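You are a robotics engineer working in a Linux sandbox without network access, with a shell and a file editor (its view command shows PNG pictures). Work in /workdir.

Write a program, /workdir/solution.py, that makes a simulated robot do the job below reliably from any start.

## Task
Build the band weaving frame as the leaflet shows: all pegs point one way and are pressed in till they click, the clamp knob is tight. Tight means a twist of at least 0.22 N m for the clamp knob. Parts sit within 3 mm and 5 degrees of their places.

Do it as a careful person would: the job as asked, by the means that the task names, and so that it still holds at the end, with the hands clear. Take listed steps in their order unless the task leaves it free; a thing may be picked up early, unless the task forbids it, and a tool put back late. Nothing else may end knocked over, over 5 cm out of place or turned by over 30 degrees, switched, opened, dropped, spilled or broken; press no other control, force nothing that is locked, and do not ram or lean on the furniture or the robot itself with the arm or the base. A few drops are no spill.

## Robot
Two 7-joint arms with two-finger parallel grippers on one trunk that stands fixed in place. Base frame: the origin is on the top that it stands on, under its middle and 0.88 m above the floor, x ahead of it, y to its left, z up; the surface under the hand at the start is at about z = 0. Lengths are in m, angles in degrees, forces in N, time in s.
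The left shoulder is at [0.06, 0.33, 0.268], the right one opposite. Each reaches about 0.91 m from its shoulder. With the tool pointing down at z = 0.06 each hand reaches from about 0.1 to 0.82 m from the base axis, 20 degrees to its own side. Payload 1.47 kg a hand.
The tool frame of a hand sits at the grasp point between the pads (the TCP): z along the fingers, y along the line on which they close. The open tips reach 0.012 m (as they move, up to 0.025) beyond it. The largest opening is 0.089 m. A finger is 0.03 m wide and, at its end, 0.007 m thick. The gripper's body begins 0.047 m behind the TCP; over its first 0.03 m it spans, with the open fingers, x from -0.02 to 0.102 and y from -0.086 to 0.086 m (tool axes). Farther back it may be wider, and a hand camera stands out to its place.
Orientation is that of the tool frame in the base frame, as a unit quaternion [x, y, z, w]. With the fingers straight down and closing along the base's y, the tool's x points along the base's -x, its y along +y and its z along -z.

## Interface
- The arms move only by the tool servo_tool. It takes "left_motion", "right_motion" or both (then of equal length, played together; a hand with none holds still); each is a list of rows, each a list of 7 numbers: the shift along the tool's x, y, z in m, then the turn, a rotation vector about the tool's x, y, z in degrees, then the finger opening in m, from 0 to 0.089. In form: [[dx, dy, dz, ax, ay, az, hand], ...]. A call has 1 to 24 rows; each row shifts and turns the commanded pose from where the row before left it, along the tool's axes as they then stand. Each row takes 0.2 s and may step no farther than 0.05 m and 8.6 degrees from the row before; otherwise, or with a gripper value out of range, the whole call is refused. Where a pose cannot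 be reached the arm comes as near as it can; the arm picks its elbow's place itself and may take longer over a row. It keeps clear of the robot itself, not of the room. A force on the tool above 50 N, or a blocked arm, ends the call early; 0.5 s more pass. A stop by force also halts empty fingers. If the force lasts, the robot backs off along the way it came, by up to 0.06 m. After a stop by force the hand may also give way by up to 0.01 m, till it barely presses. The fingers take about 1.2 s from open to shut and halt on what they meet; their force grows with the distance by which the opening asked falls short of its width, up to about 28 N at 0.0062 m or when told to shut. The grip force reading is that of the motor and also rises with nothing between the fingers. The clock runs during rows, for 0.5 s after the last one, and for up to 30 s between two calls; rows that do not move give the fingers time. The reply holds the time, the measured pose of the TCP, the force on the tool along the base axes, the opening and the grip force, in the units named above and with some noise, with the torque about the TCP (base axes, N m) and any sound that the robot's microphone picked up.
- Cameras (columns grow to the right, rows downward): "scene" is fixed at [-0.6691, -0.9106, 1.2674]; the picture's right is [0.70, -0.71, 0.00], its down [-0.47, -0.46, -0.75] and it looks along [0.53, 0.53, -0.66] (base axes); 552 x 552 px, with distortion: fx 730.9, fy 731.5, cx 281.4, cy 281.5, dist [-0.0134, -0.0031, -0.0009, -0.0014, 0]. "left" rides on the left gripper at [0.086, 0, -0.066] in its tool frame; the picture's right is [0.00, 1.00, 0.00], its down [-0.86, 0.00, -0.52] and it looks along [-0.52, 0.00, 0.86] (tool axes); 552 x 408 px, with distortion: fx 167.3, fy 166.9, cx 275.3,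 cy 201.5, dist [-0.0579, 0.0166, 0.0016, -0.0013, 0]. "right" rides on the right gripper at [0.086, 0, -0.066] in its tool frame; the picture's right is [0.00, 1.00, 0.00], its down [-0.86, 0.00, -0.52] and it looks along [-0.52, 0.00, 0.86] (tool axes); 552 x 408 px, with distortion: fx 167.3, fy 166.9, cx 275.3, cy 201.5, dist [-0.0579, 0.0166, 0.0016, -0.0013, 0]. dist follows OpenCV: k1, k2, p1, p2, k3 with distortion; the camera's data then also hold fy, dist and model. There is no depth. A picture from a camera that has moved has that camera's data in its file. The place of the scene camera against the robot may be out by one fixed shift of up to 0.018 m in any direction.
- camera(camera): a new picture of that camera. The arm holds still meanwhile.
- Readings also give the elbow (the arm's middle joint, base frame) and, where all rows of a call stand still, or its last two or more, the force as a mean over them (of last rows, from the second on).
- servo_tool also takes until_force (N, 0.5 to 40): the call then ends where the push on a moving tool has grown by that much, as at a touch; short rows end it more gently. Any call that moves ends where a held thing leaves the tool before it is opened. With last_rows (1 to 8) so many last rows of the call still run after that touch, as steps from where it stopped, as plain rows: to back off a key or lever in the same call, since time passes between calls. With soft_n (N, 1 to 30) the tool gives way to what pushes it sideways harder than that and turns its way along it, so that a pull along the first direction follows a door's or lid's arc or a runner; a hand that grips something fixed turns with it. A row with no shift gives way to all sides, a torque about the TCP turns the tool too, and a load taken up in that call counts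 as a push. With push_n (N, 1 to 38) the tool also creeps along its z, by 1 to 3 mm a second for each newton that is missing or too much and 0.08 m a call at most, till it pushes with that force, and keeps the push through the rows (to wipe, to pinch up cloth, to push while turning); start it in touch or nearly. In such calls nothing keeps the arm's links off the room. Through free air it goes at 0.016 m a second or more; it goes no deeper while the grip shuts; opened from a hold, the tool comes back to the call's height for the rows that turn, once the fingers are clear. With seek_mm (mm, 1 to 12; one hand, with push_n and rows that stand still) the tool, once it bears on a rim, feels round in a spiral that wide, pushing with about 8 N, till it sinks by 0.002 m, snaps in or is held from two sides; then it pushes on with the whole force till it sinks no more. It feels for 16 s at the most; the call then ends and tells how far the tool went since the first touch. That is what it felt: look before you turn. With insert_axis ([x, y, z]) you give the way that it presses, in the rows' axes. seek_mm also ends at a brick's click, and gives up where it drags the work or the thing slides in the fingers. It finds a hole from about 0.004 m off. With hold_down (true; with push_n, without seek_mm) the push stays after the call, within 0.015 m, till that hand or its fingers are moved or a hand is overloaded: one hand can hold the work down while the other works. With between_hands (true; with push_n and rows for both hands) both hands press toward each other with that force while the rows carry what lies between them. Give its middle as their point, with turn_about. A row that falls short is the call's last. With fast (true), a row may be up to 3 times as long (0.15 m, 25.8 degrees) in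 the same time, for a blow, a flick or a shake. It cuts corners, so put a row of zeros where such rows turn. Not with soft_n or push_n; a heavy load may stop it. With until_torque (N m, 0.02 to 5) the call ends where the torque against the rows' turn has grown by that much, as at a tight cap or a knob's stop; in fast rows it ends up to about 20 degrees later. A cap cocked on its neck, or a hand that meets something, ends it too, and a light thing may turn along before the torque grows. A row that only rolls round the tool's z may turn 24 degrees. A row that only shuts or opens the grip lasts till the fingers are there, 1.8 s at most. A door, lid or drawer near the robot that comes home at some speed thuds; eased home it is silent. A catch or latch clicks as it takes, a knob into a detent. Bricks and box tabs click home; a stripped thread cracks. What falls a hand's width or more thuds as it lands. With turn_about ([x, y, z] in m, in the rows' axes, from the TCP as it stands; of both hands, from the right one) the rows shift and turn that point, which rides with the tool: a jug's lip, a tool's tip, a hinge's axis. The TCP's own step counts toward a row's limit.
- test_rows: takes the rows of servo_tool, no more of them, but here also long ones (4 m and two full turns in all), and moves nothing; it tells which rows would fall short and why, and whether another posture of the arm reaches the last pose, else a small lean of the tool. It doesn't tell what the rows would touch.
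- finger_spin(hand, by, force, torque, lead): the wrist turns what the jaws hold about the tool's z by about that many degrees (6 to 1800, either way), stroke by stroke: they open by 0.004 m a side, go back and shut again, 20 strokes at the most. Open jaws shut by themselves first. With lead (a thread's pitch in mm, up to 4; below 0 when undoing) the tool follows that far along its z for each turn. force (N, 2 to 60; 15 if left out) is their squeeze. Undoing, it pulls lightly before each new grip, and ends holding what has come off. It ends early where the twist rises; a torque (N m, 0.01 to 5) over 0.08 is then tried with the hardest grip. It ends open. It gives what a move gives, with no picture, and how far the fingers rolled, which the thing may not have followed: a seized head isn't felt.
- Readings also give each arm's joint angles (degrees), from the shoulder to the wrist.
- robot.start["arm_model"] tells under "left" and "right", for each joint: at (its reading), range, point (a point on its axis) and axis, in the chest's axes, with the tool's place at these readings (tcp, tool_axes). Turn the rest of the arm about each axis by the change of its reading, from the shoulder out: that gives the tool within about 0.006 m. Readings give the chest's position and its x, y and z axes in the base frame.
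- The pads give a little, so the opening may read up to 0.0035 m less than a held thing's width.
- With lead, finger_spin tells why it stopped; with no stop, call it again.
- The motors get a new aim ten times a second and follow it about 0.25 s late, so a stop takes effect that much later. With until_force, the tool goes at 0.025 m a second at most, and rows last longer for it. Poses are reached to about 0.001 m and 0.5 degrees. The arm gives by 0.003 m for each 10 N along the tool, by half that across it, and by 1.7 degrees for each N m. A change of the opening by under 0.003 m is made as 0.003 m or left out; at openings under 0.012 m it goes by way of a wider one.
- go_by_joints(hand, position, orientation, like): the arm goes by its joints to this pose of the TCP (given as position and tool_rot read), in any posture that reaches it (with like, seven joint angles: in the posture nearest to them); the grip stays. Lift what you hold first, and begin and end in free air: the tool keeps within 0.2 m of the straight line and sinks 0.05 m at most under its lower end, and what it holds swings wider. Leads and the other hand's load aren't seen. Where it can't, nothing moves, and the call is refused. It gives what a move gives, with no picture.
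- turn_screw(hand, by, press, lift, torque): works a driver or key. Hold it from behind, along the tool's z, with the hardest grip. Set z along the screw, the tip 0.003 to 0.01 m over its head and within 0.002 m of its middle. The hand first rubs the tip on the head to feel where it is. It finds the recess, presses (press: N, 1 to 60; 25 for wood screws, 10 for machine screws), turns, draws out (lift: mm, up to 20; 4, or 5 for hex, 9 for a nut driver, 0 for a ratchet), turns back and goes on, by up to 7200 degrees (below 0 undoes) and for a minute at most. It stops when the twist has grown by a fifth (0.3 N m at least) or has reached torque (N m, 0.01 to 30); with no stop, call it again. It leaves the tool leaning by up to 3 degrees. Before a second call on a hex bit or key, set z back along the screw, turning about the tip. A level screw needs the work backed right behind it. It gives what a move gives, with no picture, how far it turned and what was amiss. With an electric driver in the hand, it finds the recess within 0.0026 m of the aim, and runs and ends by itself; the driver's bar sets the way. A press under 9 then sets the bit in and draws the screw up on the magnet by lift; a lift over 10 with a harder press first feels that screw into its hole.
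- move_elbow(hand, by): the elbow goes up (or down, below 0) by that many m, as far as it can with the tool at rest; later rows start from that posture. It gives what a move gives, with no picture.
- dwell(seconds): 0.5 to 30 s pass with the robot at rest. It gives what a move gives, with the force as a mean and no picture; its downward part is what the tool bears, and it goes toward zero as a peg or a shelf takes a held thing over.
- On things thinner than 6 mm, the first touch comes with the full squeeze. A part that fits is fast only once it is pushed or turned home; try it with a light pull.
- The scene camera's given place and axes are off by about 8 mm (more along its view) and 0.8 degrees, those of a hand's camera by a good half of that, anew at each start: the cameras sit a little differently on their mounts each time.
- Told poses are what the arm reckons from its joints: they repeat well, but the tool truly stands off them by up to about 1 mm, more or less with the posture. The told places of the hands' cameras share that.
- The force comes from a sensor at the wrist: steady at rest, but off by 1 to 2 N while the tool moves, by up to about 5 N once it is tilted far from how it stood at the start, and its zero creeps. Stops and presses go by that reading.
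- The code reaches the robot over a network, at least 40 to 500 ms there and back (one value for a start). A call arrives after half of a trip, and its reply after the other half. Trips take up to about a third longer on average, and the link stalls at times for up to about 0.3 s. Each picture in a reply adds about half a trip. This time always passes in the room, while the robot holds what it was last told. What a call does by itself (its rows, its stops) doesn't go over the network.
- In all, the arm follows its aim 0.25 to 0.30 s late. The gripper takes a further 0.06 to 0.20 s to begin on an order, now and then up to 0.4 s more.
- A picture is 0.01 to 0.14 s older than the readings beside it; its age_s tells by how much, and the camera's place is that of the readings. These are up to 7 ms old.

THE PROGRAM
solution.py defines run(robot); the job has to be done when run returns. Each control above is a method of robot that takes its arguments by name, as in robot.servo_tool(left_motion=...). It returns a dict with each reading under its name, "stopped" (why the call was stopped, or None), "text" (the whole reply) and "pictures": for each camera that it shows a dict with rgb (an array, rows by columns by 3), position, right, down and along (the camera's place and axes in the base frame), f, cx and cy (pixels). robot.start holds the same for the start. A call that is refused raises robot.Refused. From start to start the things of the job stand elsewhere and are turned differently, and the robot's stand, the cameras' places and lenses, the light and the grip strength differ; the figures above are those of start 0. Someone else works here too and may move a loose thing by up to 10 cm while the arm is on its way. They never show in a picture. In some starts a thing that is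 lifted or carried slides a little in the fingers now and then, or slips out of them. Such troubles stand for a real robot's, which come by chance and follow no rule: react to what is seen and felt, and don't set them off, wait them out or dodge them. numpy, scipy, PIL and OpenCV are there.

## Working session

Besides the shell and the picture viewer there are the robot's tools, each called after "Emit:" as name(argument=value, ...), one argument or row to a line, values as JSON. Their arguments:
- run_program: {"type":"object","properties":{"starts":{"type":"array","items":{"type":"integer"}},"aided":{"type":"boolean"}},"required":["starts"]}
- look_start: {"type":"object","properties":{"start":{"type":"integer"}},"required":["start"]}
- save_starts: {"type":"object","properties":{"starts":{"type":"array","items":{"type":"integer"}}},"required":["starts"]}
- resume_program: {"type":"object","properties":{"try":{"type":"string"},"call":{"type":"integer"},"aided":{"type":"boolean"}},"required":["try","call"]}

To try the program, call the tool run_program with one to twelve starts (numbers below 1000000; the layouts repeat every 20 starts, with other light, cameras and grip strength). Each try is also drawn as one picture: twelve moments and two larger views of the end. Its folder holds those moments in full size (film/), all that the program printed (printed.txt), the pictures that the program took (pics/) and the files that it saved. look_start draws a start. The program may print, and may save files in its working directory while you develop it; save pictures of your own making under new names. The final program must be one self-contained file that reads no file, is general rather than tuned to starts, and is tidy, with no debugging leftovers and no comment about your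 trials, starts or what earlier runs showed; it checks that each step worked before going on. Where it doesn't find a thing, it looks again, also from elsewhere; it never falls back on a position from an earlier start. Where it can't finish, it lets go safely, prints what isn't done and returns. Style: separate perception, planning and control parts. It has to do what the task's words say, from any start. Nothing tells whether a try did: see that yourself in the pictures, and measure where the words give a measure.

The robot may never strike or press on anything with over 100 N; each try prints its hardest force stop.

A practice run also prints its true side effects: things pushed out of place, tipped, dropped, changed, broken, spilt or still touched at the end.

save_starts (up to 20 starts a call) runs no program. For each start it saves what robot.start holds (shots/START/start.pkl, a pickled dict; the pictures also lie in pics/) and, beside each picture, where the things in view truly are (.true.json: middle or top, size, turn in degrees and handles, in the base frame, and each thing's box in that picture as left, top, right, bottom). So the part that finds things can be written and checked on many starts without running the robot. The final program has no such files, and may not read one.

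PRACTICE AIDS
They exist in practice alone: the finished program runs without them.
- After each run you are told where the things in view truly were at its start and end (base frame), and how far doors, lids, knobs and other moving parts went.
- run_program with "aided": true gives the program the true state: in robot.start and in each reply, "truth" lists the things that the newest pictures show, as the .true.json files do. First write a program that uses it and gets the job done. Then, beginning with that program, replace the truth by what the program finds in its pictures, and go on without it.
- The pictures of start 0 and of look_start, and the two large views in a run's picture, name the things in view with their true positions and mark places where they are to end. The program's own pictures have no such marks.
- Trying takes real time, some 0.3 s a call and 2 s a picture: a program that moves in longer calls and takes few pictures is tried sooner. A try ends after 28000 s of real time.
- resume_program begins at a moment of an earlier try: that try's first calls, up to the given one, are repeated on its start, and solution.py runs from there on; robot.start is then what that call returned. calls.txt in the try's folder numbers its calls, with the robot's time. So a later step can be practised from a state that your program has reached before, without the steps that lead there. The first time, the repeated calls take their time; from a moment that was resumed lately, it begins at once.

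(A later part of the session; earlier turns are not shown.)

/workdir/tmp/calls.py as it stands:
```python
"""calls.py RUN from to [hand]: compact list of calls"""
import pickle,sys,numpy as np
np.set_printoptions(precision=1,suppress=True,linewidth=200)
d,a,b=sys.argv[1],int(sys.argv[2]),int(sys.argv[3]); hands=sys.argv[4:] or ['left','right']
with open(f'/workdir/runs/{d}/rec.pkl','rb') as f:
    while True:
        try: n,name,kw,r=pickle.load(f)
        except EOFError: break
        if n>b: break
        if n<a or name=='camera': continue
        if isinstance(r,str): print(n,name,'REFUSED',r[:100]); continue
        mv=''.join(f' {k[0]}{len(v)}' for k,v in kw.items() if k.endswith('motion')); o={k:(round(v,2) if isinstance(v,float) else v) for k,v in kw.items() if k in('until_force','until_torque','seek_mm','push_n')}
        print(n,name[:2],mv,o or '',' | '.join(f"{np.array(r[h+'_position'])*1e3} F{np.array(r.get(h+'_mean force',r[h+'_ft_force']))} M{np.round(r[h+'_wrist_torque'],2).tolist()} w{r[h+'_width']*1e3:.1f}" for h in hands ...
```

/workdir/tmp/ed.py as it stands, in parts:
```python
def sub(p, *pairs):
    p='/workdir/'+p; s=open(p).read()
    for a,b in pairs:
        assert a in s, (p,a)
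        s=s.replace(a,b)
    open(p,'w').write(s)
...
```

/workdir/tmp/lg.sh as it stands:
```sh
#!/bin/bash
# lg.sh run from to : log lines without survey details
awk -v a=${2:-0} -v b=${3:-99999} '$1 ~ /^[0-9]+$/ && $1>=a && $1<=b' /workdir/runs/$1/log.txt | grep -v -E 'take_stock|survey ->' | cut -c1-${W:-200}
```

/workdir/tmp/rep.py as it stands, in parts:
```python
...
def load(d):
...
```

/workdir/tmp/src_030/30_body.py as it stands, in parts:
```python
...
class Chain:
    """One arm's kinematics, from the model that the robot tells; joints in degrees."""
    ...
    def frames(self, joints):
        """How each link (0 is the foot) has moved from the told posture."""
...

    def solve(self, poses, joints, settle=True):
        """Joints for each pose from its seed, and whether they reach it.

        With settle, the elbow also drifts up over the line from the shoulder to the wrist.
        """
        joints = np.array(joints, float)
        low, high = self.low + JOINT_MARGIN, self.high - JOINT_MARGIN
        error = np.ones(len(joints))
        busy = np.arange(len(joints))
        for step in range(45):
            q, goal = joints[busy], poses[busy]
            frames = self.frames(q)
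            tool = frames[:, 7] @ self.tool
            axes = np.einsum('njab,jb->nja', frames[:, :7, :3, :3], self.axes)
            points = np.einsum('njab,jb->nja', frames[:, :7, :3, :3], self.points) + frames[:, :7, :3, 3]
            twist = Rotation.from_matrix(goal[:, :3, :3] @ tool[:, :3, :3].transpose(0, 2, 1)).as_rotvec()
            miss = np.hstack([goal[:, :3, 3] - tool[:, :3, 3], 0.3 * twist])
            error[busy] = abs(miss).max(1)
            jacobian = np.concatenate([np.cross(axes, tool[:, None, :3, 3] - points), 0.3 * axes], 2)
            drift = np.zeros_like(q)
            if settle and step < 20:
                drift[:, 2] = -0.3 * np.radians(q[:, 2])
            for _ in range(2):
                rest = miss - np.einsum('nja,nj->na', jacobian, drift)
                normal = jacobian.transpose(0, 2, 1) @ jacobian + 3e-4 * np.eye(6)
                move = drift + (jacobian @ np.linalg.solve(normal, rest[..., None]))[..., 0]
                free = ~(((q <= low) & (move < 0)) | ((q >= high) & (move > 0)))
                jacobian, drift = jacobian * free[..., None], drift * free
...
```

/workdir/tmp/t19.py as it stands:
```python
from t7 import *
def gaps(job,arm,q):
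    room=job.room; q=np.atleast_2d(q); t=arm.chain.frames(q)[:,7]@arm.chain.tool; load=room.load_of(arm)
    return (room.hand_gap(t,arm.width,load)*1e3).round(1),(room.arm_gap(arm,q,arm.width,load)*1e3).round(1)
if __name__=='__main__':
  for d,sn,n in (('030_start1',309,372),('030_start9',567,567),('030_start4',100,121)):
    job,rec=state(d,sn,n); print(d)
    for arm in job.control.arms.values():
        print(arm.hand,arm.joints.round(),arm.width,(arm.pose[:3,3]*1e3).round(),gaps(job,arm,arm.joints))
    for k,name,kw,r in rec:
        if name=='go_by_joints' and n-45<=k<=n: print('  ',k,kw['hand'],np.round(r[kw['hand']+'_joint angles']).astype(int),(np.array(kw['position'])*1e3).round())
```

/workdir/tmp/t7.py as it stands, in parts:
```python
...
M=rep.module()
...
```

```bash
cd /workdir && cat src/70_job.py tmp/dev.py; cat tmp/ed.py; cat tmp/t7.py; cat tmp/t14.py
```

```text
# ======================================================================================
# The job
# ======================================================================================

TRIES = 6


class Job:
    """The leaflet's steps in their order, each checked and, if need be, done again."""

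    def __init__(self, robot):
        self.control = Control(robot)
        self.room = self.control.room
        self.planner = Planner(self.room)
        self.scout = Scout(self.control, self.planner)
        self.fitter = Fitter(self.control, self.planner, self.scout)
        self.surveyed = False
        self.steps = [('setting the base before the robot', self.set_base)]
        self.steps += [(f'the {name}', partial(self.mount, POSTS[name], seat, MORTISE_DEPTH))
                       for name, seat in POST_SEAT.items()]
        self.steps += [(f'peg {hole + 1} of the {name}', partial(self.peg, name, hole))
                       for name in POSTS for hole in range(len(HOLES[name]))]
        self.steps += [
            ('the tension block', partial(self.mount, BLOCK, BLOCK_SEAT, STUD_TOP - RAIL_TOP)),
            ('the washer', partial(self.mount, WASHER, WASHER_SEAT, STUD_TOP - WASHER_SEAT[2, 3], 0.0095)),
            ('the clamp knob', partial(self.mount, KNOB, shift(0, 0, THREAD) @ KNOB_SEAT,
                                       STUD_TOP - THREAD - KNOB_SEAT[2, 3])),
            ('tightening the knob', self.tighten)]

    @property
    def base(self):
        return self.room.of_shape(BASE)[0]

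    def set_base(self):
        base, fitter = self.base, self.fitter
        place = self.planner.work_places(base)[0] if base.carrier else self.planner.work_place(base)
        if place is not None:
            course = fitter.bring([base], place)
            fitter.lay_down(course)
            self.scout.refit(base, [self.scout.look(course.limb)])

    def check(self, thing, arm):
        if not self.scout.in_place(thing, [arm] if arm else []):
            thing.put(thing.pose)
            raise Trouble(f'the {thing.shape.name} is not seen in its place')

    def mount(self, shape, offset, entry, short=0.0):
        """Sets a part that only has to be slid home on the base."""
        thing, = self.room.of_shape(shape)
        seat, arm = Seat(offset, self.base, entry, short), None
        if not isinstance(thing.carrier, Limb) and gap_between(thing.pose, seat.pose) < 0.004:
            thing.put(seat.pose, self.base)
        else:
            arm = self.fitter.fit_part(thing, seat)
        self.check(thing, arm)

    def peg(self, name, hole):
        post, = self.room.of_shape(POSTS[name])
        seat = Seat(peg_seat(HOLES[name][hole]), post, TENON, 0.003, (0, -1, 0))
        shape = DARK_PEG if (name, hole) == ('short post', 1) else WARP_PEG
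        pegs = [peg for peg in self.room.of_shape(shape) if not isinstance(peg.carrier, Thing)]
        started = [peg for peg in pegs if peg.carrier is None and gap_between(peg.pose, seat.pose) < TENON]
        if any(peg.carrier is post and gap_between(peg.pose, seat.pose) < 0.004 for peg in self.room.of_shape(shape)):
            return
        peg, arm = self.fitter.push_peg_home(started[0], seat) if started else self.fitter.fit_peg(pegs, seat)
        self.check(peg, arm)

    def tighten(self):
        knob, = self.room.of_shape(KNOB)
        knob.put(self.base.pose @ shift(0, 0, THREAD) @ KNOB_SEAT, self.base)
        arm = self.fitter.tighten(knob)
        knob.offset = KNOB_SEAT
        self.check(knob, arm)

    def attempt(self, name, step):
        """Does a step; after trouble it takes stock of the bench and begins the step again."""
        for _ in range(TRIES):
            try:
                if not self.surveyed:
                    for arm in self.control.arms.values():
                        self.control.withdraw(arm)
                    self.scout.survey()
                    self.surveyed = True
                step()
                return True
            except Trouble as trouble:
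                print(f'{name}: {trouble}')
                self.surveyed = False
                self.room.shun(self.control.course)
        return False

    def clear_hands(self):
        """Lays down whatever is still held, and takes both arms out of the way."""
        for arm in self.control.arms.values():
            try:
                thing = self.room.held_by(arm)
                if thing is not None:
                    course = self.planner.onward(thing, self.fitter.grip_on(thing), self.planner.free_places(thing))
                    self.control.approach(course)
                    self.fitter.lay_down(course)
                self.control.park(arm)
            except Trouble as trouble:
                print(f'clearing the {arm.hand} hand: {trouble}')

    def run(self):
        while self.steps and self.attempt(*self.steps[0]):
            self.steps.pop(0)
        self.clear_hands()
        print('Not done: ' + ', '.join(name for name, _ in self.steps) + '.' if self.steps else 'The frame is built.')


def run(robot):
    Job(robot).run()


# ---------------- development wrapper ----------------
import pickle as _pk, time as _tm, traceback as _tb, os as _os
np.set_printoptions(precision=1, suppress=True, linewidth=200)
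RESUME = None
_S = dict(n=0, t=0.0, truth=[], depth=0, pic=0)
_SH = {s.name: s for s in STOCK}
_NAMES = {'base': 'weaving frame base', 'short post': 'short frame post', 'tall post': 'tall frame post', 'warp peg': 'warp peg', 'dark peg': 'dark heddle peg',
          'tension block': 'tension block', 'washer': 'brass washer', 'clamp knob': 'clamp knob', 'tray': 'weaving frame board'}
def _log(*a):
    with open('log.txt', 'a') as f: print(f"{_S['n']:4d} {_S['t']:6.0f} " + '  ' * _S['depth'] + ' '.join(map(str, a)), file=f)
def _err(th):
    c = [t for t in _S['truth'] if t['name'] == _NAMES.get(th.shape.name) and 'centre' in t]
    if not c: return f'{th.shape.name}@{(th.middle*1e3).round().astype(int)}'
    t = min(c, key=lambda t: np.linalg.norm(t['centre'] - th.middle))
    return f"{th.shape.name} err{(th.middle - t['centre']) * 1e3} yaw {yaw_of(th.pose):.1f}/{t.get('yaw')} tilt {t.get('tilt')}"
class _Rec:
    """Counts, logs and records every call."""
    def __init__(self, robot):
        self.robot, self.start, self.Refused = robot, robot.start, robot.Refused
        self.save('start', {}, robot.start)
    def save(self, name, kw, r):
        if not RECORD: return
        if isinstance(r, dict):
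            r = dict(r); r['pictures'] = {k: dict(p, rgb=cv2.imencode('.png', np.ascontiguousarray(p['rgb']))[1]) for k, p in (r.get('pictures') or {}).items()}
        with open('rec.pkl', 'ab') as f: _pk.dump((_S['n'], name, kw, r), f)
    def __getattr__(self, n):
        def f(**kk):
            _S['n'] += 1
            try: r = getattr(self.robot, n)(**kk)
            except self.Refused as e: _log('REFUSED', n, str(e)[:260]); self.save(n, kk, str(e)); raise
            self.save(n, kk, r); _S['t'] = r.get('time_s', _S['t'])
            if r.get('truth'): _moved(r['truth']); _S['truth'] = r['truth']
            if r.get('stopped') and 'as much as was asked' not in r['stopped']: _log('STOP', n, r['stopped'][:150])
            h = [l for l in r.get('text', '').split('\n') if l.startswith('heard')]
            if h: _log(h)
            return r
        return f
RECORD = True
def _moved(truth):
    job = _S.get('job'); known = _S.setdefault('known', {})
    held = [t for t in job.room.things if isinstance(t.carrier, Limb)] if job else []
    for name in {t['name'] for t in truth if 'centre' in t and 'yaw' in t}:
        now = [t for t in truth if t['name'] == name and 'yaw' in t]; old = known.setdefault(name, [])
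        for t in now:
            c = np.array(t['centre'])
            if any(_NAMES.get(h.shape.name) == name and (name != 'warp peg' or np.linalg.norm(h.middle - c) < .03 or c[2] > .26) for h in held):
                old[:] = [o for o in old if np.linalg.norm(o[0] - c) > .025 and name == 'warp peg'] + [(c, t['yaw'], t.get('tilt'))]; continue
            k = min(range(len(old)), key=lambda k: np.linalg.norm(old[k][0] - c), default=None)
            if k is None or (name == 'warp peg' or name not in _NAMES.values()) and np.linalg.norm(old[k][0] - c) > .03: old.append((c, t['yaw'], t.get('tilt'))); continue
            if np.linalg.norm(old[k][0] - c) > .0021 or abs(wrap(old[k][1] - t['yaw'])) > 1.5 and name not in ('clamp knob', 'brass washer'):
                _log('MOVED', name, ((c - old[k][0]) * 1e3).round(), 'to', (c * 1e3).round(), 'yaw', old[k][1], t['yaw'], 'tilt', t.get('tilt')); old[k] = (c, t['yaw'], t.get('tilt'))
def _wrap(cls, name, before=None, after=None):
    f = getattr(cls, name)
    def g(self, *a, **k):
        if before: _log(name, before(self, *a, **k))
        _S['depth'] += bool(before); t0 = _tm.process_time()
        try: r = f(self, *a, **k)
        finally: _S['depth'] -= bool(before)
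        if after:
            try: _log(name, '->', after(self, r, *a, **k), f'[{_tm.process_time() - t0:.1f}s]')
            except Exception as e: _log('DEVERR', name, repr(e))
        return r
    setattr(cls, name, g)
def _d(c): return f'{c.limb.hand} c{c.cost:.2f} at{(c.poses[-1][:3,3]*1e3).round().astype(int)} z{c.poses[-1][:3,2].round(2).tolist()} q{c.joints[-1].round().astype(int)}'
def _gi(c): return GRIPS[c.thing.shape].index(c.grip) if c.grip in GRIPS[c.thing.shape] else -1
_look = Scout.look
def _l(self, arm):
    pic = self.control.picture(arm)
    v = View(pic, self.mounts[arm], arm, self.room.limbs); v.rgb = pic['rgb']; v.n = _S['n']; _S['view'] = v; _S['views'] = _S.get('views', [])[-3:] + [v]
    return v
Scout.look = _l
def _draw(tag, room, v=None):
    v = v or _S['view']; things = room.things; sc = 1.5
    im = cv2.resize(v.rgb[:, :, ::-1].copy(), None, fx=sc, fy=sc, interpolation=cv2.INTER_CUBIC)
    for th in things:
        loc, px, n, ok = v.find_edges(th, things, 1.5); uv = v.project(apply(th.pose, loc))
        for u, o in zip(uv, ok): cv2.circle(im, tuple(np.round(((u + .5) * sc - .5) * 8).astype(int)), 8, (255, 0, 0) if o else (0, 0, 255), -1, cv2.LINE_AA, 3)
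    cv2.imwrite(f'o{v.n:04d}_{tag}.jpg', im)
def _ev(th, room):
    e = evidence(th, [_S['view']], room.things); return f'ev{e.found}/{e.sought},{e.colour:.2f}'
_wrap(Scout, 'survey', lambda s: '', lambda s, r: '\n' + '\n'.join(' ' * 16 + _err(t) for t in s.room.things))
_wrap(Scout, 'take_stock', None, lambda s, r, *a, **k: f'missing {[x.name for x in r]} views {len(a[1])}')
def _sight(s, r, c, w):
    vs = _S['views'][-2 if w else -1:]
    for v in vs: _draw('sight', s.room, v)
    _log('   views', [(f'{e.found}/{e.sought}') for e in (evidence(c.thing, [v], s.room.things) for v in vs)], 'side mount', (inverse(s.mounts[w].offset) @ vs[-1].mount.offset)[:3, 3] * 1e3 if w else ''); d = c.thing.offset @ c.grip.pose
    return f'{_err(c.thing)} {_ev(c.thing, s.room)} slid{(c.thing.middle - apply(c.limb.pose @ inverse(c.grip.pose), c.thing.shape.middle)) * 1e3} {np.degrees(turn_between(np.eye(4), d))}' + (f' | {_err(c.seat.anchor)} {_ev(c.seat.anchor, s.room)}' if c.seat.anchor else '')
_wrap(Scout, 'sight', None, _sight)
def _conf(s, r, th, views):
    if len(views) == 1 and s.calibrated and _S['job'].surveyed: _draw('pick', s.room); _log('confirm', r, _err(th), _ev(th, s.room))
_cf = Scout.confirm
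def _confirm(self, *a):
    r = _cf(self, *a); _conf(self, r, *a); return r
Scout.confirm = _confirm
def _inp(s, r, th, arm=()): _draw('check', s.room); return f'{r} {_err(th)} {_ev(th, s.room)}'
_wrap(Scout, 'in_place', None, _inp)
_wrap(Planner, 'first_pick', None, lambda s, r, t, seat: f'g{_gi(r[0])} {_d(r[0])} ' + ('' if r[1] is seat else f'via {r[1].pose[:2,3]*1e3}'))
_wrap(Planner, 'side_views', None, lambda s, r, *a: f'{len(r)} {_d(r[0]) if r else None}')
_wrap(Planner, 'onward', None, lambda s, r, *a: _d(r))
_wrap(Planner, 'strokes', None, lambda s, r, *a: f'{r[1]} {_d(r[0])}')
_wrap(Fitter, 'set_against', lambda s, cs: f'{len(cs)} {_d(cs[0]) if cs else None}')
_wrap(Fitter, 'slide_in', lambda s, c, *a: '', lambda s, r, c, *a: f'out {c.out*1e3:.1f} F{c.limb.force}')
_wrap(Control, 'feel', None, lambda s, r, arm, goal, *a: f'{arm.hand} left{(goal[:3,3]-arm.pose[:3,3])*1e3} F{arm.force}')
_wrap(Clamp, 'close', None, lambda s, r, f, t: f'{f} {r} click {s.clicked} span {s.span*1e3:.1f} F{s.forces} astray{s.astray(s.presser)*1e3}')
_wrap(Clamp, 'step', None, lambda s, r, a: f'span {s.span*1e3:.1f} F{s.forces} astray{s.astray(s.presser)*1e3}{s.astray(s.holder)*1e3} tilt {angle_between(s.presser.pose, s.lines[s.presser]):.1f} lat{s.presser.force-s.free[s.presser]}')
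_sv = Control.servo
def _servo(self, m, **o):
    r = _sv(self, m, **o)
    if 'until_torque' in o:
        a = next(iter(m)); _log('turn', r, f'{a.pose[:3,3]*1e3} F{a.force} M{a.torque.round(2).tolist()} q{a.joints.round().astype(int)}')
    return r
Control.servo = _servo
VERBOSE = False
def _dump(job):
    room = job.room; al = room.things + room.lost
    ref = lambda c: None if c is None else c.hand if isinstance(c, Limb) else al.index(c)
    _pk.dump(dict(n=_S['n'], start={k: v for k, v in job.start.items() if k in ('arm_model', 'chest axes', 'chest position')}, things=[(t.shape.name, t.offset, ref(t.carrier)) for t in al], nlost=len(room.lost),
                  mounts={a.hand: m.offset for a, m in job.scout.mounts.items()}, heights=room.clutter.heights, near=room.clutter.near, step=job.steps[0][0],
                  opening={h: a.opening for h, a in job.control.arms.items()}, surveyed=job.surveyed, calibrated=job.scout.calibrated), open(f"s{_S['n']:04d}.pkl", 'wb'))
_att = Job.attempt
def _attempt(self, name, step):
    def st():
        _log('=== STEP', name); _dump(self)
        try: step()
        except Trouble as e: _log('TROUBLE', e); raise
    return _att(self, name, st)
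Job.attempt = _attempt
def run(robot):
    t0 = _tm.time()
    if RESUME:
        d = _pk.load(open(RESUME, 'rb')); robot.start.update(d['start']); _S['n'] = d['n']
    job = Job(_Rec(robot)); job.start = robot.start; _S['job'] = job
    if RESUME:
        al = [Thing(_SH[n], o) for n, o, c in d['things']]
        for t, (n, o, c) in zip(al, d['things']): t.carrier = None if c is None else job.control.arms[c] if isinstance(c, str) else al[c]
        k = len(al) - d['nlost']; job.room.things, job.room.lost = al[:k], al[k:]
        for a, m in job.scout.mounts.items(): m.offset = d['mounts'][a.hand]; a.opening = d['opening'][a.hand]
        job.room.clutter.heights, job.room.clutter.near = d['heights'], d['near']
        job.steps = job.steps[[n for n, _ in job.steps].index(d['step']) if 'step' in d else 5 - d['steps']:]; job.surveyed = d['surveyed']; job.scout.calibrated = d['calibrated']
    if STOP_AFTER: job.steps = job.steps[:STOP_AFTER]
    try: job.run()
    except Exception: _log(_tb.format_exc()); print(_tb.format_exc()[-300:])
    print(f"calls {_S['n']} real {_tm.time() - t0:.0f}s cpu {_tm.process_time():.0f}s")
STOP_AFTER = 0
def sub(p, *pairs):
    p='/workdir/'+p; s=open(p).read()
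    for a,b in pairs:
        assert a in s, (p,a)
        s=s.replace(a,b)
    open(p,'w').write(s)
def between(p,a,b,new):
    p='/workdir/'+p; s=open(p).read(); i=s.index(a); j=s.index(b,i) if b else len(s); open(p,'w').write(s[:i]+new+s[j:])
import rep,numpy as np,sys,time,pickle,glob,cv2
M=rep.module()
def state(d,sn,upto):
    rec=rep.load(d); S=pickle.load(open(f'/workdir/runs/{d}/s{sn:04d}.pkl','rb'))
    last=[r for n,name,kw,r in rec if n<=upto and isinstance(r,dict) and name!='camera'][-1]
    class Rb: start=dict(last,**S['start']); Refused=ValueError
    job=M.Job(Rb); al=[M.Thing(M._SH[n],o) for n,o,c in S['things']]
    for t,(n,o,c) in zip(al,S['things']): t.carrier=None if c is None else job.control.arms[c] if isinstance(c,str) else al[c]
    k=len(al)-S['nlost']; job.room.things,job.room.lost=al[:k],al[k:]
    for a,m in job.scout.mounts.items(): m.offset=S['mounts'][a.hand]
    job.room.clutter.heights,job.room.clutter.near=S['heights'],S['near']; job.scout.calibrated=job.surveyed=True
    M._log=print; M._S['job']=job; M._S['truth']=last.get('truth',[])
    return job,rec
if __name__=='__main__':
    job,rec=state('027_start4',98,109); arm=job.control.arms['left']
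    for n,name,kw,r in rec:
        if 104<=n<=110 or 160<=n<=170:
            if name=='go_by_joints':
                q=np.array([kw['like']]); print(n,kw['hand'],q[0].round(),np.round(kw['position'],3),'got',r if isinstance(r,str) else np.round(r[kw['hand']+'_joint angles']),round(job.room.arm_gap(arm,q,.052)[0]*1e3))
    job,rec=state('027_start4',210,176); arm=job.control.arms['left']; print(arm.joints,job.room.held_by(arm))
    for seed in range(4):
        t0=time.time()
        try: print(np.round(M.plan_path(job.room,arm,np.array([29,17,1,115,31,94,29.]),np.random.default_rng(seed))).tolist())
        except M.Trouble as e: print(e)
        print(time.time()-t0)
"""offline plan of the whole job from the first state of a run"""
from t7 import *
def plan_all(job):
    P=job.planner; room=job.room; by=room.of_shape
    def bring(ths,seat):
        th=ths[0]
        for k in range(3):
            try: pick,place=P.first_pick(ths,seat)
            except M.Trouble as e: print('  TROUBLE',e); break
            th=pick.thing; th.put(th.pose,pick.limb); pl=P.onward(th,pick.grip,[place])
            if place is seat:
                if seat.needs_backing: b=P.backings(pl); print('      back',len(b),M._d(b[0]))
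                P.side_views(pl); break
            th.put(place.pose); ths=[th]
        th.put(seat.pose,seat.anchor)
    base=job.base; w=P.work_place(base); print('base',base.pose[:2,3]*1e3,M.yaw_of(base.pose),'->',w and (w.pose[:2,3]*1e3,M.yaw_of(w.pose),w.cost))
    if w: base.put(w.pose)
    for n,s in M.POSTS.items(): print(n); bring(by(s),M.Seat(M.POST_SEAT[n],base,.032))
    for n,s in M.POSTS.items():
        for k,h in enumerate(M.HOLES[n]):
            print(n,k); bring([t for t in by(M.DARK_PEG if (n,k)==('short post',1) else M.WARP_PEG) if t.carrier is None],M.Seat(M.peg_seat(h),by(s)[0],.014,.003,(0,-1,0)))
    print('block'); bring(by(M.BLOCK),M.Seat(M.BLOCK_SEAT,base,.0445))
    print('washer'); bring(by(M.WASHER),M.Seat(M.WASHER_SEAT,base,.0205,.0095))
    print('knob'); bring(by(M.KNOB),M.Seat(M.shift(0,0,.0065)@M.KNOB_SEAT,base,.011))
    P.strokes(by(M.KNOB)[0])
if __name__=='__main__':
  for d in sys.argv[1:]:
    sn=int(sorted(glob.glob(f'/workdir/runs/{d}/s0*.pkl'))[0][-8:-4])
    job,rec=state(d,sn,sn); room=job.room; del rec; print('=====',d)
    if d=='027_start17':
        V,mounts,arms=rep.views(M,d)
        for a,m in job.scout.mounts.items(): mounts[a.hand].offset=m.offset
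        room.of_shape(M.LEAFLET)[0].put(M.LEAFLET.lying(M.LEAFLET.rests[0],.511,.045,-90)); room.clutter.carve([v for v in V if v.n<=sn],room.things); del V
    plan_all(job)
```

```bash
cd /workdir/tmp && cat t22.py; cat t21.py; cat rep.py; ls ../runs | tail -30; du -sh ../runs; df -h /workdir | tail -1
```

```text
from t7 import *
rows=pickle.load(open('gbj.pkl','rb'))
job,rec=state('030_start17',576,577)
def sig(ch,q):
    fr=ch.frames(q); tool=fr[:,7]@ch.tool
    ax=np.einsum('njab,jb->nja',fr[:,:7,:3,:3],ch.axes); pt=np.einsum('njab,jb->nja',fr[:,:7,:3,:3],ch.points)+fr[:,:7,:3,3]
    J=np.concatenate([np.cross(ax,tool[:,None,:3,3]-pt),.3*ax],2); return np.linalg.svd(J,compute_uv=False)[:,-1],tool
out=[]
for r in rows:
    if r[5]>8 and r[6]>.008 and (r[7] or abs(r[4][5])<30 or r[3][5]*r[4][5]<0):
        ch=job.control.arms[r[2]].chain; s,t=sig(ch,np.linspace(r[3],r[4],12))
        out.append((s.min(),s[-1],bool(r[7]),r[0],r[1],r[3].round().astype(int),r[4].round().astype(int),t[[0,-1],2,2].round(2).tolist(),round(t[:,2,2].max(),2),round(M.angle_between(t[0],t[-1]))))
out.sort(key=lambda o:o[0])
for o in out[:62]: print(f'{o[0]:.3f} {o[1]:.3f}','REF' if o[2] else 'ok ',*o[3:])
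print([round(o[0],3) for o in out if o[2]])
from t19 import *
def tr(job,arm,goal,seeds=3):
    for seed in range(seeds):
        t0=time.process_time(); pf=M.Pathfinder(job.room,arm,np.array(goal,float),np.random.default_rng(seed))
        try: w=pf.find(); p=np.array([arm.joints]+w); print('  ok',pf.margin,len(w),int(np.linalg.norm(np.diff(p,axis=0)*M.JOINT_WEIGHT,axis=1).sum()),'direct',int(M.spans(p[:1],p[-1:])[0,0]),round(time.process_time()-t0,1))
        except M.Trouble as e: print('  ',e,round(time.process_time()-t0,1))
def trail(job,rec,n):
    for k,name,kw,r in rec:
        if name=='go_by_joints' and n-45<=k<=n and isinstance(r,dict): job.control.arms[kw['hand']].trail.append(np.array(r[kw['hand']+'_joint angles']))
if __name__=='__main__':
  for d,sn,n in (('030_start1',309,372),('030_start9',567,567)):
    job,rec=state(d,sn,n); print(d); trail(job,rec,n)
    for arm in job.control.arms.values(): print(arm.hand); tr(job,arm,M.REST,2)
  job,rec=state('030_start4',157,121); print('4'); job.room.held_by(job.control.arms['left']) or print('no load')
  tr(job,job.control.arms['left'],[30,17,0,115,31,94,28])
  job,rec=state('030_start0',741,701); print('0'); arm=job.control.arms['left']; print(arm.joints,arm.width,job.room.held_by(job.control.arms['right']) is not None)
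  tr(job,arm,[92,19,0,110,-46,104,-36])
"""Offline replay of a recorded run: rep.load(dir) -> records; rep.views(dir); rep.replay(dir, upto)"""
import sys,os,pickle,types,cv2,numpy as np
sys.path.insert(0,'/workdir/tmp')
def module():
    src=''.join(open('/workdir/src/'+f).read() for f in sorted(os.listdir('/workdir/src')) if f[0].isdigit())+open('/workdir/tmp/dev.py').read()
    open('/workdir/tmp/devsol.py','w').write(src)
    import devsol; devsol.RECORD=False; return devsol
def load(d):
    out=[]
    with open(f'/workdir/runs/{d}/rec.pkl','rb') as f:
        while True:
            try: n,name,kw,r=pickle.load(f)
            except EOFError: break
            if isinstance(r,dict):
                for p in r['pictures'].values(): p['rgb']=cv2.imdecode(p['rgb'],1)
            out.append((n,name,kw,r))
    return out
class End(BaseException): pass
class Fake:
    class Refused(Exception): pass
    def __init__(s,rec,upto): s.rec=rec; s.start=rec[0][3]; s.k=0; s.upto=upto
    def __getattr__(s,name):
        def f(**kw):
            s.k+=1
            if s.k>=len(s.rec) or s.rec[s.k][0]>s.upto: raise End('end')
            n,nm,k0,r=s.rec[s.k]
            if nm!=name or k0.get('camera')!=kw.get('camera') or k0.get('hand')!=kw.get('hand'): raise End(f'diverged at {n}: {name} vs {nm}')
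            if isinstance(r,str): raise s.Refused(r)
            return r
        return f
def replay(M,d,upto=10**9,resume=None):
    os.makedirs('/workdir/tmp/rep',exist_ok=True); os.chdir('/workdir/tmp/rep'); os.system('rm -f *')
    M._S.update(n=0,depth=0); M.RESUME=resume
    try: M.run(Fake(load(d),upto))
    except End as e: print(e)
    return M._S['job']
def views(M,d,mounts=None):
    rec=load(d); st=rec[0][3]
    if 'arm_model' not in st: st=dict(pickle.load(open(f"/workdir/shots/{int(d.split('start')[1])%20}/start.pkl",'rb')),**st)
    arms={h:M.Arm(st,h) for h in M.HANDS}; mounts=mounts or {h:M.Mount(np.eye(4)) for h in M.HANDS}; V=[]
    for n,name,kw,r in rec[1:]:
        if name=='camera':
            h=kw['camera']; v=M.View(r['pictures'][h],mounts[h],arms[h],arms); v.n=n; v.hand=h; v.rgb=r['pictures'][h]['rgb']; v.truth=r.get('truth'); v.tool=arms[h].pose; V.append(v)
        elif isinstance(r,dict):
            for a in arms.values(): a.read(r)
    return V,mounts,arms
021_start4
021_start7
021_start9
022_start4
023_start1
024_start1
025_start1
025_start14
025_start18
025_start4
026_start0
026_start1
026_start17
026_start4
027_start1
027_start17
027_start4
028_start1
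029_start1
029_start17
029_start4
029_start9
030_start0
030_start1
030_start12
030_start17
030_start4
030_start9
031_start17
032_start17
1.2G	../runs
/dev/vda        252G  2.8G   79G   4% /
```

```bash
cd /workdir/tmp && python3 - <<'EOF'
from ed import *
sub('src/30_body.py',
("""    def solve(self, poses, joints, settle=True):""",
'''    def jacobian(self, frames):
        """How the tool shifts and turns with each joint; a radian of its turn counts as 0.3 m."""
        axes = np.einsum('njab,jb->nja', frames[:, :7, :3, :3], self.axes)
        points = np.einsum('njab,jb->nja', frames[:, :7, :3, :3], self.points) + frames[:, :7, :3, 3]
        return np.concatenate([np.cross(axes, (frames[:, 7] @ self.tool)[:, None, :3, 3] - points), 0.3 * axes], 2)

    def agility(self, joints):
        """Near zero in postures from which the tool can hardly move some way."""
        return np.linalg.svd(self.jacobian(self.frames(joints)), compute_uv=False)[:, -1]

    def solve(self, poses, joints, settle=True):'''),
("""            axes = np.einsum('njab,jb->nja', frames[:, :7, :3, :3], self.axes)
            points = np.einsum('njab,jb->nja', frames[:, :7, :3, :3], self.points) + frames[:, :7, :3, 3]
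            twist""", """            twist"""),
("""            jacobian = np.concatenate([np.cross(axes, tool[:, None, :3, 3] - points), 0.3 * axes], 2)
            drift = np.zeros_like(q)""", """            jacobian, drift = self.jacobian(frames), np.zeros_like(q)"""))
EOF
cat > t24.py <<'EOF'
from t7 import *
for d in ['030_start0','030_start4','030_start12','030_start17','030_start9','030_start1']:
    rec=rep.load(d); st=rec[0][3]; ch={h:M.Chain(st,h) for h in M.HANDS}
    S=[]
    for n,name,kw,r in rec[1:]:
        if name=='servo_tool' and isinstance(r,dict):
            for h in M.HANDS:
                if h+'_motion' in kw: S.append((ch[h].agility(np.array(r[h+'_joint angles']))[0],n,h,np.round(r[h+'_joint angles']).astype(int).tolist()))
    s=np.array([x[0] for x in S]); print(d,np.percentile(s,[0,1,5,10,25,50,75]).round(3).tolist(),min(S)[1:])
EOF
python3 t24.py
```

```text
030_start0 [0.04, 0.044, 0.072, 0.077, 0.108, 0.135, 0.137] (691, 'right', [67, 59, 2, 46, 22, 85, 64])
030_start4 [0.058, 0.061, 0.066, 0.071, 0.109, 0.134, 0.141] (471, 'right', [68, -37, 4, 168, -101, 25, -58])
030_start12 [0.04, 0.047, 0.064, 0.066, 0.1, 0.126, 0.137] (897, 'left', [64, 56, 2, 46, -6, 104, -11])
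030_start17 [0.006, 0.022, 0.052, 0.054, 0.087, 0.126, 0.139] (175, 'left', [61, 71, 6, 26, 13, 90, 70])
030_start9 [0.057, 0.066, 0.073, 0.076, 0.106, 0.136, 0.139] (181, 'right', [70, 53, 3, 58, -15, 67, -103])
030_start1 [0.073, 0.077, 0.088, 0.096, 0.12, 0.124, 0.137] (245, 'right', [40, 49, 6, 63, 31, 120, -142])
```

```bash
cd /workdir && for r in 0 1 9 17; do echo "== $r"; grep -n "TROUBLE\|STOP\|MOVED\|REFUSED" runs/030_start$r/log.txt | cut -c1-190 | head -24; done
```

```text
== 0
36: 118    251 TROUBLE the hand meets something on its way to the short post
173: 399    807 MOVED dark heddle peg [ 2.  2. -1.] to [ 314. -152.  136.] yaw 94.0 94.0 tilt 91
209: 472    957 MOVED short frame post [2. 0. 1.] to [ 272. -156.  120.] yaw 95.0 95.0 tilt 92
221: 491   1001 MOVED clamp knob [1. 2. 0.] to [211. 102.  18.] yaw -90.0 -90.0 tilt 0
222: 491   1001 MOVED tension block [1. 2. 0.] to [320. 112.  27.] yaw -74.0 -74.0 tilt 10
224: 494   1008 MOVED warp peg [ 22. -12.  -5.] to [363. 171.  99.] yaw -90.0 -146.0 tilt 83
237: 521   1057 MOVED tall frame post [2. 1. 0.] to [260. -21. 137.] yaw 95.0 95.0 tilt 91
255: 536   1082 MOVED tall frame post [-2. -1.  0.] to [258. -22. 137.] yaw 95.0 95.0 tilt 90
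271: 578   1172 MOVED tall frame post [2. 1. 0.] to [260. -21. 137.] yaw 95.0 95.0 tilt 91
303: 622   1256 MOVED brass washer [ 0.  2. -1.] to [210. 172.  18.] yaw -90.0 -90.0 tilt 0
305: 623   1258 MOVED warp peg [0. 3. 0.] to [221. 324.  24.] yaw -90.0 -90.0 tilt 90
306: 623   1258 MOVED weaving frame board [0. 3. 0.] to [280. 208.  13.] yaw -90.0 -90.0 tilt 0
308: 626   1265 MOVED warp peg [-4. -1.  3.] to [338. 228. 107.] yaw -90.0 -94.0 tilt 102
309: 627   1267 MOVED warp peg [-5.  7. 27.] to [356. 141. 141.] yaw -148.0 -150.0 tilt 95
310: 628   1269 MOVED warp peg [-27.  -7.  10.] to [352.  58. 164.] yaw -149.0 153.0 tilt 89
349: 689   1392 MOVED brass washer [0. 2. 1.] to [210. 174.  19.] yaw -90.0 -90.0 tilt 0
350: 689   1392 MOVED clamp knob [-1.  2.  0.] to [210. 104.  18.] yaw -90.0 -90.0 tilt 0
356: 701   1419 TROUBLE there is no room for a hand at the post
381: 747   1516 STOP go_by_joints stopped (right hand): the held thing left the tool; the commanded pose is now the measured one
383: 747   1516 TROUBLE the warp peg slipped out of the right hand
== 1
45: 151    247 TROUBLE the base is not where it was
156: 372    591 TROUBLE the left arm finds no clear way
== 9
115: 285    639 MOVED warp peg [-1.  0.  0.] to [ 302. -150.   87.] yaw 94.0 96.0 tilt 90
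137: 303    669 MOVED warp peg [ 1. -1.  0.] to [ 303. -151.   87.] yaw 96.0 94.0 tilt 90
156: 353    788 MOVED warp peg [0. 1. 0.] to [ 303. -150.   87.] yaw 94.0 96.0 tilt 90
157: 353    788 MOVED dark heddle peg [0. 1. 0.] to [ 303. -150.  137.] yaw 94.0 96.0 tilt 91
160: 354    790 MOVED short frame post [ 2. -1.  0.] to [ 261. -154.  119.] yaw 95.0 95.0 tilt 91
176: 369    815 MOVED dark heddle peg [ 2.  0. -1.] to [ 305. -150.  136.] yaw 96.0 95.0 tilt 92
181: 371    818 MOVED short frame post [2. 1. 1.] to [ 263. -153.  120.] yaw 95.0 95.0 tilt 92
182: 371    818 MOVED tall frame post [2. 0. 1.] to [249. -19. 138.] yaw 95.0 95.0 tilt 91
187: 375    826 MOVED short frame post [-2. -1. -1.] to [ 261. -154.  119.] yaw 95.0 95.0 tilt 91
196: 394    877 MOVED warp peg [17. -9. -5.] to [358. 174. 100.] yaw -90.0 -146.0 tilt 83
249: 482   1056 MOVED tall frame post [ 2.  0. -1.] to [251. -19. 137.] yaw 95.0 95.0 tilt 91
314: 567   1238 TROUBLE the left arm finds no clear way
== 17
143: 339    656 MOVED short frame post [ 2. -1.  1.] to [272. -98. 120.] yaw 115.0 115.0 tilt 91
160: 398    779 MOVED short frame post [ 0.  2. -1.] to [272. -96. 119.] yaw 115.0 115.0 tilt 91
184: 418    808 MOVED dark heddle peg [2. 1. 1.] to [312. -78. 137.] yaw 114.0 115.0 tilt 92
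255: 559   1076 MOVED tall frame post [ 2. -1.  0.] to [216.  25. 137.] yaw 115.0 115.0 tilt 91
260: 561   1079 MOVED warp peg [ 2. -1. -1.] to [256.  44.  83.] yaw 115.0 114.0 tilt 91
272: 602   1157 REFUSED go_by_joints it found no way there; nothing moved
273: 605   1161 REFUSED go_by_joints it found no way there; nothing moved
274: 606   1161 REFUSED go_by_joints it found no way there; nothing moved
275: 607   1161 REFUSED go_by_joints it found no way there; nothing moved
276: 608   1161 REFUSED go_by_joints it found no way there; nothing moved
277: 609   1161 REFUSED go_by_joints it found no way there; nothing moved
278: 611   1166 REFUSED go_by_joints it found no way there; nothing moved
279: 614   1170 REFUSED go_by_joints it found no way there; nothing moved
280: 614   1170 TROUBLE the left arm is refused its way
282: 616   1172   REFUSED go_by_joints it found no way there; nothing moved
283: 619   1176   REFUSED go_by_joints it found no way there; nothing moved
284: 623   1181   REFUSED go_by_joints it found no way there; nothing moved
285: 626   1185   REFUSED go_by_joints it found no way there; nothing moved
286: 627   1185   REFUSED go_by_joints it found no way there; nothing moved
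287: 631   1192   REFUSED go_by_joints it found no way there; nothing moved
288: 635   1197   REFUSED go_by_joints it found no way there; nothing moved
289: 636   1197   REFUSED go_by_joints it found no way there; nothing moved
290: 637   1197   REFUSED go_by_joints it found no way there; nothing moved
291: 639   1200   REFUSED go_by_joints it found no way there; nothing moved
```

```bash
cd /workdir && W=220 tmp/lg.sh 030_start0 100 119 | grep -v "step ->" | cut -c1-230; W=220 tmp/lg.sh 030_start0 610 626 | grep -v "step ->" | cut -c1-230; cd tmp; python3 calls.py 030_start0 110 119 | cut -c1-220;  python3 calls.py 030_start0 617 626 | cut -c1-220
```

```text
 112    241 confirm True short post err[-1.6  1.   0.1] yaw -86.3/-86.0 tilt 0 ev72/72,0.96
 118    251 feel -> right left[ -2.1  -0.6 -42.2] F[ 0.  -0.3  3.3] [0.0s]
 118    251 TROUBLE the hand meets something on its way to the short post
 119    253 feel -> right left[-0.2  0.6  0.9] F[-0.5  0.  -0.5] [0.0s]
 119    253 survey 
 613   1236 feel -> right left[-1.1  0.4 -0.7] F[ 0.2 -0.7  0.3] [0.0s]
 614   1236 in_place -> True warp peg err[-1.   0.3  0.4] yaw 94.7/95.0 tilt 91 ev35/39,0.91 [0.3s]
 614   1236 === STEP peg 3 of the tall post
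 614   1236 first_pick -> g2 right c0.40 at[217 227  36] z[0.0, 0.21, -0.98] q[  73   30    0  114    8   24 -113]  [3.3s]
 620   1250 confirm True warp peg err[-1.1 -0.9  1.3] yaw -91.0/-90.0 tilt 90 ev39/46,0.98
 622   1256 MOVED brass washer [ 0.  2. -1.] to [210. 172.  18.] yaw -90.0 -90.0 tilt 0
 622   1256 feel -> right left[-0.  -0.9 -0.3] F[ 0.3 -0.4  1.3] [0.0s]
 623   1258 MOVED warp peg [0. 3. 0.] to [221. 324.  24.] yaw -90.0 -90.0 tilt 90
 623   1258 MOVED weaving frame board [0. 3. 0.] to [280. 208.  13.] yaw -90.0 -90.0 tilt 0
 625   1263 onward -> right c0.00 at[310 -17 186] z[-0.01, 0.0, -1.0] q[ 50 -10   1 135   1  55  46] [0.5s]
 626   1265 MOVED warp peg [-4. -1.  3.] to [338. 228. 107.] yaw -90.0 -94.0 tilt 102
110 go   [208.8 606.7 390.5] F[0.1 0.2 0.2] M[-0.03, 0.01, 0.01] w63.6 | [ 277.2 -342.5  112.5] F[-0.7 -0.3 -0.2] M[0.04, -0.05, -0.04] w52.0  
111 go   [208.8 606.7 390.5] F[0.1 0.2 0.2] M[-0.02, 0.01, 0.01] w63.6 | [ 311.2 -331.9  109.5] F[-0.2 -0.4  0. ] M[0.05, -0.01, -0.05] w52.0  
113 se  r5  [208.7 606.7 390.5] F[0.1 0.1 0.2] M[-0.02, 0.0, 0.01] w63.6 | [ 309.4 -331.8   73.4] F[-2.2 -0.7 12.2] M[0.46, 0.11, 0.04] w52.4  
114 se  r2  [208.7 606.7 390.4] F[0.2 0.2 0.1] M[-0.03, 0.03, 0.01] w63.6 | [ 311.6 -331.6   71.8] F[ 1.  -0.9 17.7] M[0.67, 0.13, -0.09] w52.8  
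115 se  r2  [208.7 606.7 390.4] F[0.2 0.1 0.1] M[-0.02, 0.03, 0.01] w63.6 | [ 311.3 -331.2   71.8] F[ 3.4  0.2 22.5] M[0.86, 0.21, -0.22] w53.2  
116 se  r2  [208.7 606.8 390.4] F[0.2 0.2 0.1] M[-0.02, 0.03, 0.01] w63.6 | [ 311.3 -331.3   71.8] F[ 5.2  1.9 28.9] M[1.12, 0.3, -0.27] w54.0  
117 se  r16 {'until_force': 6.0} [208.8 606.7 390.5] F[0.1 0.2 0.2] M[-0.03, 0.01, 0.0] w63.6 | [ 311.5 -331.2   71.9] F[-0.1 -0.5  3.3] M[0.17, 0.03, -0.04] w52.0  STOP
118 se  r3  [208.8 606.7 390.5] F[0.2 0.2 0.2] M[-0.04, 0.03, 0.02] w63.6 | [ 311.5 -331.1   72. ] F[ 0.  -0.3  3.3] M[0.16, 0.03, -0.01] w52.0  
119 se  r8 {'until_force': 15.0} [208.8 606.7 390.5] F[0.2 0.2 0.1] M[-0.03, 0.03, 0.01] w63.6 | [ 311.7 -331.7  103.1] F[-0.5  0.  -0.5] M[-0.01, 0.01, 0.0] w52.0  
617 go   [207.9 607.  390.2] F[-0.4 -0.1  0.3] M[0.01, -0.07, 0.01] w0.0 | [342.9 116.1 163.4] F[ 0.1 -0.9  0.5] M[0.13, 0.02, -0.03] w31.2  
618 go   [207.9 607.  390.2] F[-0.4 -0.1  0.4] M[0.01, -0.06, 0.02] w0.0 | [333.5 183.7 115.5] F[ 0.  -0.8  0.3] M[0.11, 0.01, -0.02] w31.2  
619 go   [207.8 607.  390.3] F[-0.4  0.   0.4] M[-0.01, -0.06, 0.01] w0.0 | [216.3 226.5 116.3] F[-0.1 -0.5  0.3] M[0.05, 0.02, -0.01] w31.2  
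621 se  r5  [208.  607.  390.2] F[-0.4 -0.1  0.4] M[0.01, -0.07, 0.01] w0.0 | [214.5 228.5  76. ] F[ 0.  -0.4  0.3] M[0.03, 0.0, -0.02] w31.2  
622 se  r15 {'until_force': 6.0} [208.  607.  390.2] F[-0.4 -0.1  0.4] M[0.0, -0.07, 0.01] w0.0 | [214.9 228.8  36.4] F[ 0.3 -0.4  1.3] M[0.04, 0.04, -0.01] w31.2  
623 se  r3  [208.  607.  390.2] F[-0.4 -0.1  0.4] M[0.01, -0.06, 0.01] w0.0 | [214.9 228.8  36.3] F[ 0.2 -0.4  0.6] M[0.05, 0.07, 0.0] w15.6  
624 se  r6  [208.  607.  390.2] F[-0.4 -0.1  0.4] M[0.01, -0.06, 0.01] w0.0 | [214.9 228.1  56.1] F[ 0.2 -0.5  0. ] M[0.05, 0.04, -0.01] w15.6  
625 se  r7  [208.  607.  390.2] F[-0.4  0.1  0.5] M[-0.02, -0.07, 0.01] w0.0 | [216.7 227.3 115.7] F[ 0.  -0.6  0.2] M[0.07, 0.01, -0.02] w15.2  
626 go   [208.  607.  390.2] F[-0.3  0.   0.4] M[0.0, -0.05, 0.01] w0.0 | [329.4 228.5 118. ] F[ 0.2 -0.7  0.4] M[0.05, 0.07, 0.0] w15.2  
```

```bash
cd /workdir && cat tmp/t23.py; grep -h -A0 "sight -> .*peg\|   views" runs/030_start12/log.txt runs/030_start4/log.txt | grep -B1 "sight -> .*peg" | grep -v "^--" | paste - - | sed 's/side mount.*sight ->//; s/|.*//' | cut -c1-190
```

```text
from t7 import *
def view(job,rec,n):
    last=[r for k,name,kw,r in rec if k<=n and isinstance(r,dict) and name!='camera'][-1]
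    for a in job.control.arms.values(): a.read(last)
    k,name,kw,r=[x for x in rec if x[0]==n][0]; arm=job.control.arms[kw['camera']]; pic=r['pictures'][kw['camera']]
    v=M.View(pic,job.scout.mounts[arm],arm,job.room.limbs); v.rgb=pic['rgb']; v.n=n; M._S['truth']=r.get('truth') or last.get('truth'); return v
if __name__=='__main__':
    job,rec=state('030_start1',121,151); v=view(job,rec,151); base=job.base; post=job.room.of_shape(M.POSTS['short post'])[0]; post.put(base.pose@M.POST_SEAT['short post'],base)
    print(M._err(base),M.evidence(base,[v],job.room.things))
    try: job.scout.refit(base,[v],[M.play_of(post,M.ON_ITS_SEAT)])
    except M.Trouble as e: print(e)
    print(M._err(base),M.evidence(base,[v],job.room.things),M._err(post),M.evidence(post,[v],job.room.things)); M._draw('t',job.room,v)
 243    399    views ['34/36', '31/42']  warp peg err[-1.7 -0.1  2.5] yaw 104.9/105.0 tilt 90 ev31/42,0.78 slid[-2.3 -0.2  2.2] [ 0.  -5.  -0.1] 
 254    418    views ['29/34', '29/45']  warp peg err[-4.9 -2.9 -1.9] yaw 104.8/106.0 tilt 86 ev29/45,0.22 slid[-3.4 -3.2 -3.9] [-0.   0.1  0.1] 
 427    676    views ['27/32', '53/54']  dark peg err[ 0.9  0.9 -0.3] yaw 104.6/105.0 tilt 89 ev53/54,0.88 slid[ 1.6  0.6 -1. ] [-0.   0.   0.2] 
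 430    677    views ['2/5', '53/54']  dark peg err[ 1.1  1.1 -0.6] yaw 104.8/105.0 tilt 90 ev53/54,0.84 slid[ 2.1  1.2 -0.8] [-0.1 -0.2  0.1] 
 505    808    views ['33/38', '45/52']  warp peg err[-0.9  0.6  1.1] yaw 104.9/105.0 tilt 91 ev45/52,0.72 slid[-1.4  0.   0.4] [ 0.   1.1 -0.1] 
 570    908    views ['31/32', '34/39']  warp peg err[0.3 0.2 1.4] yaw 104.9/105.0 tilt 88 ev34/39,0.76 slid[-1.1  0.6 -0.6] [0.1 2.4 0.1] 
 573    910    views ['31/32', '37/42']  warp peg err[0.7 1.  1.5] yaw 104.6/104.0 tilt 90 ev37/42,0.79 slid[-0.5  0.9 -0.4] [ 0.1  2.6 -0. ] 
 640   1015    views ['28/30', '34/35']  warp peg err[-0.1  0.7  0.8] yaw 104.8/105.0 tilt 89 ev34/35,0.89 slid[ 1.5 -0.  -0.1] [-0.   1.3 -0.2] 
 710   1118    views ['41/47', '50/52']  warp peg err[1.2 1.3 0.6] yaw 104.4/104.0 tilt 90 ev50/52,0.78 slid[ 2.9  1.  -0.8] [-0.   1.  -0.1] 
 773   1219    views ['8/14', '39/44']  warp peg err[1.7 0.6 0.5] yaw 104.1/104.0 tilt 89 ev39/44,0.92 slid[ 2.1  0.2 -0. ] [-0.  -0.2 -0.1] 
 240    422    views ['32/35', '31/52']  warp peg err[-0.2 -0.6  2.4] yaw 100.2/100.0 tilt 90 ev31/52,0.66 slid[-0.8  0.2  0.8] [-0.   0.4 -0.2] 
 243    426    views ['32/34', '49/52']  warp peg err[-0.5 -0.2  2.1] yaw 100.2/101.0 tilt 92 ev49/52,0.66 slid[-1.  -0.3  0.6] [-0.1  0.3 -0.2] 
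 307    532    views ['14/16', '41/52']  dark peg err[-0.6 -0.2  1.7] yaw 100.2/101.0 tilt 90 ev41/52,0.92 slid[-2.  -0.1  0.3] [-0.   1.7 -0. ] 
 310    535    views ['0/0', '46/53']  dark peg err[-1.  -0.7 -0.1] yaw 100.0/100.0 tilt 89 ev46/53,0.91 slid[-2.2  0.1 -0.4] [-0.1  2.5  0. ] 
 395    677    views ['39/50', '49/52']  warp peg err[-3.  -1.2  1.9] yaw 100.5/100.0 tilt 91 ev49/52,0.90 slid[-3.2 -0.5  1. ] [-0.   0.4 -0.3] 
 502    849    views ['31/35', '35/42']  warp peg err[-1.6  0.3  4.6] yaw 100.0/100.0 tilt 86 ev35/42,0.57 slid[-2.4 -0.  -1.5] [ 0.1 -0.5  0.2] 
 692   1109    views ['27/31', '41/42']  warp peg err[-0.9 -0.2  2.8] yaw 99.6/99.0 tilt 85 ev41/42,0.77 slid[ 0.2 -0.3 -2.5] [-0.   3.9  0.1] 
 695   1112    views ['34/36', '31/43']  warp peg err[-0.   0.1  1.4] yaw 100.2/100.0 tilt 89 ev31/43,0.50 slid[ 1.1  0.  -3.4] [-0.1  5.3 -0.2] 
 706   1129    views ['28/31', '36/43']  warp peg err[ 0.2 -0.2  2. ] yaw 99.7/100.0 tilt 90 ev36/43,0.64 slid[-0.3 -0.5 -0.4] [-0.   0.1 -0. ] 
 774   1245    views ['31/35', '51/53']  warp peg err[ 0.5 -0.1  2. ] yaw 99.9/100.0 tilt 90 ev51/53,0.79 slid[-1.2 -0.1  1.6] [ 0.   0.4 -0.1] 
 837   1348    views ['14/18', '47/52']  warp peg err[-0.  -0.7  1.3] yaw 99.9/100.0 tilt 90 ev47/52,0.67 slid[-1.4 -0.1  0.8] [-0.   0.7 -0.3] 
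 840   1351    views ['0/0', '43/52']  warp peg err[0.2 0.1 0.2] yaw 98.9/99.0 tilt 91 ev43/52,0.57 slid[-1.2  0.   0.1] [-0.   2.3 -0.3] 
 844   1355    views ['0/0', '51/54']  warp peg err[-1.4 -0.8  1.1] yaw 99.5/100.0 tilt 89 ev51/54,0.61 slid[-2.2 -0.1  1.2] [-0.  -0.7 -0.4] 
 914   1477    views ['34/44', '47/55']  warp peg err[-0.9 -0.4  0.5] yaw 99.3/100.0 tilt 91 ev47/55,0.79 slid[-1.1 -0.1 -1. ] [-0.   0.4  0.1] 
1108   1748    views ['37/41', '51/53']  warp peg err[-1.1 -0.4  1.3] yaw 99.5/100.0 tilt 93 ev51/53,0.74 slid[0.1 0.2 1.3] [ 0.1 -2.1 -0.1] 
1111   1750    views ['39/44', '52/55']  warp peg err[-0.4  0.2  0.4] yaw 99.5/100.0 tilt 91 ev52/55,0.74 slid[0.2 0.3 1.1] [ 0. -2.  0.] 
```

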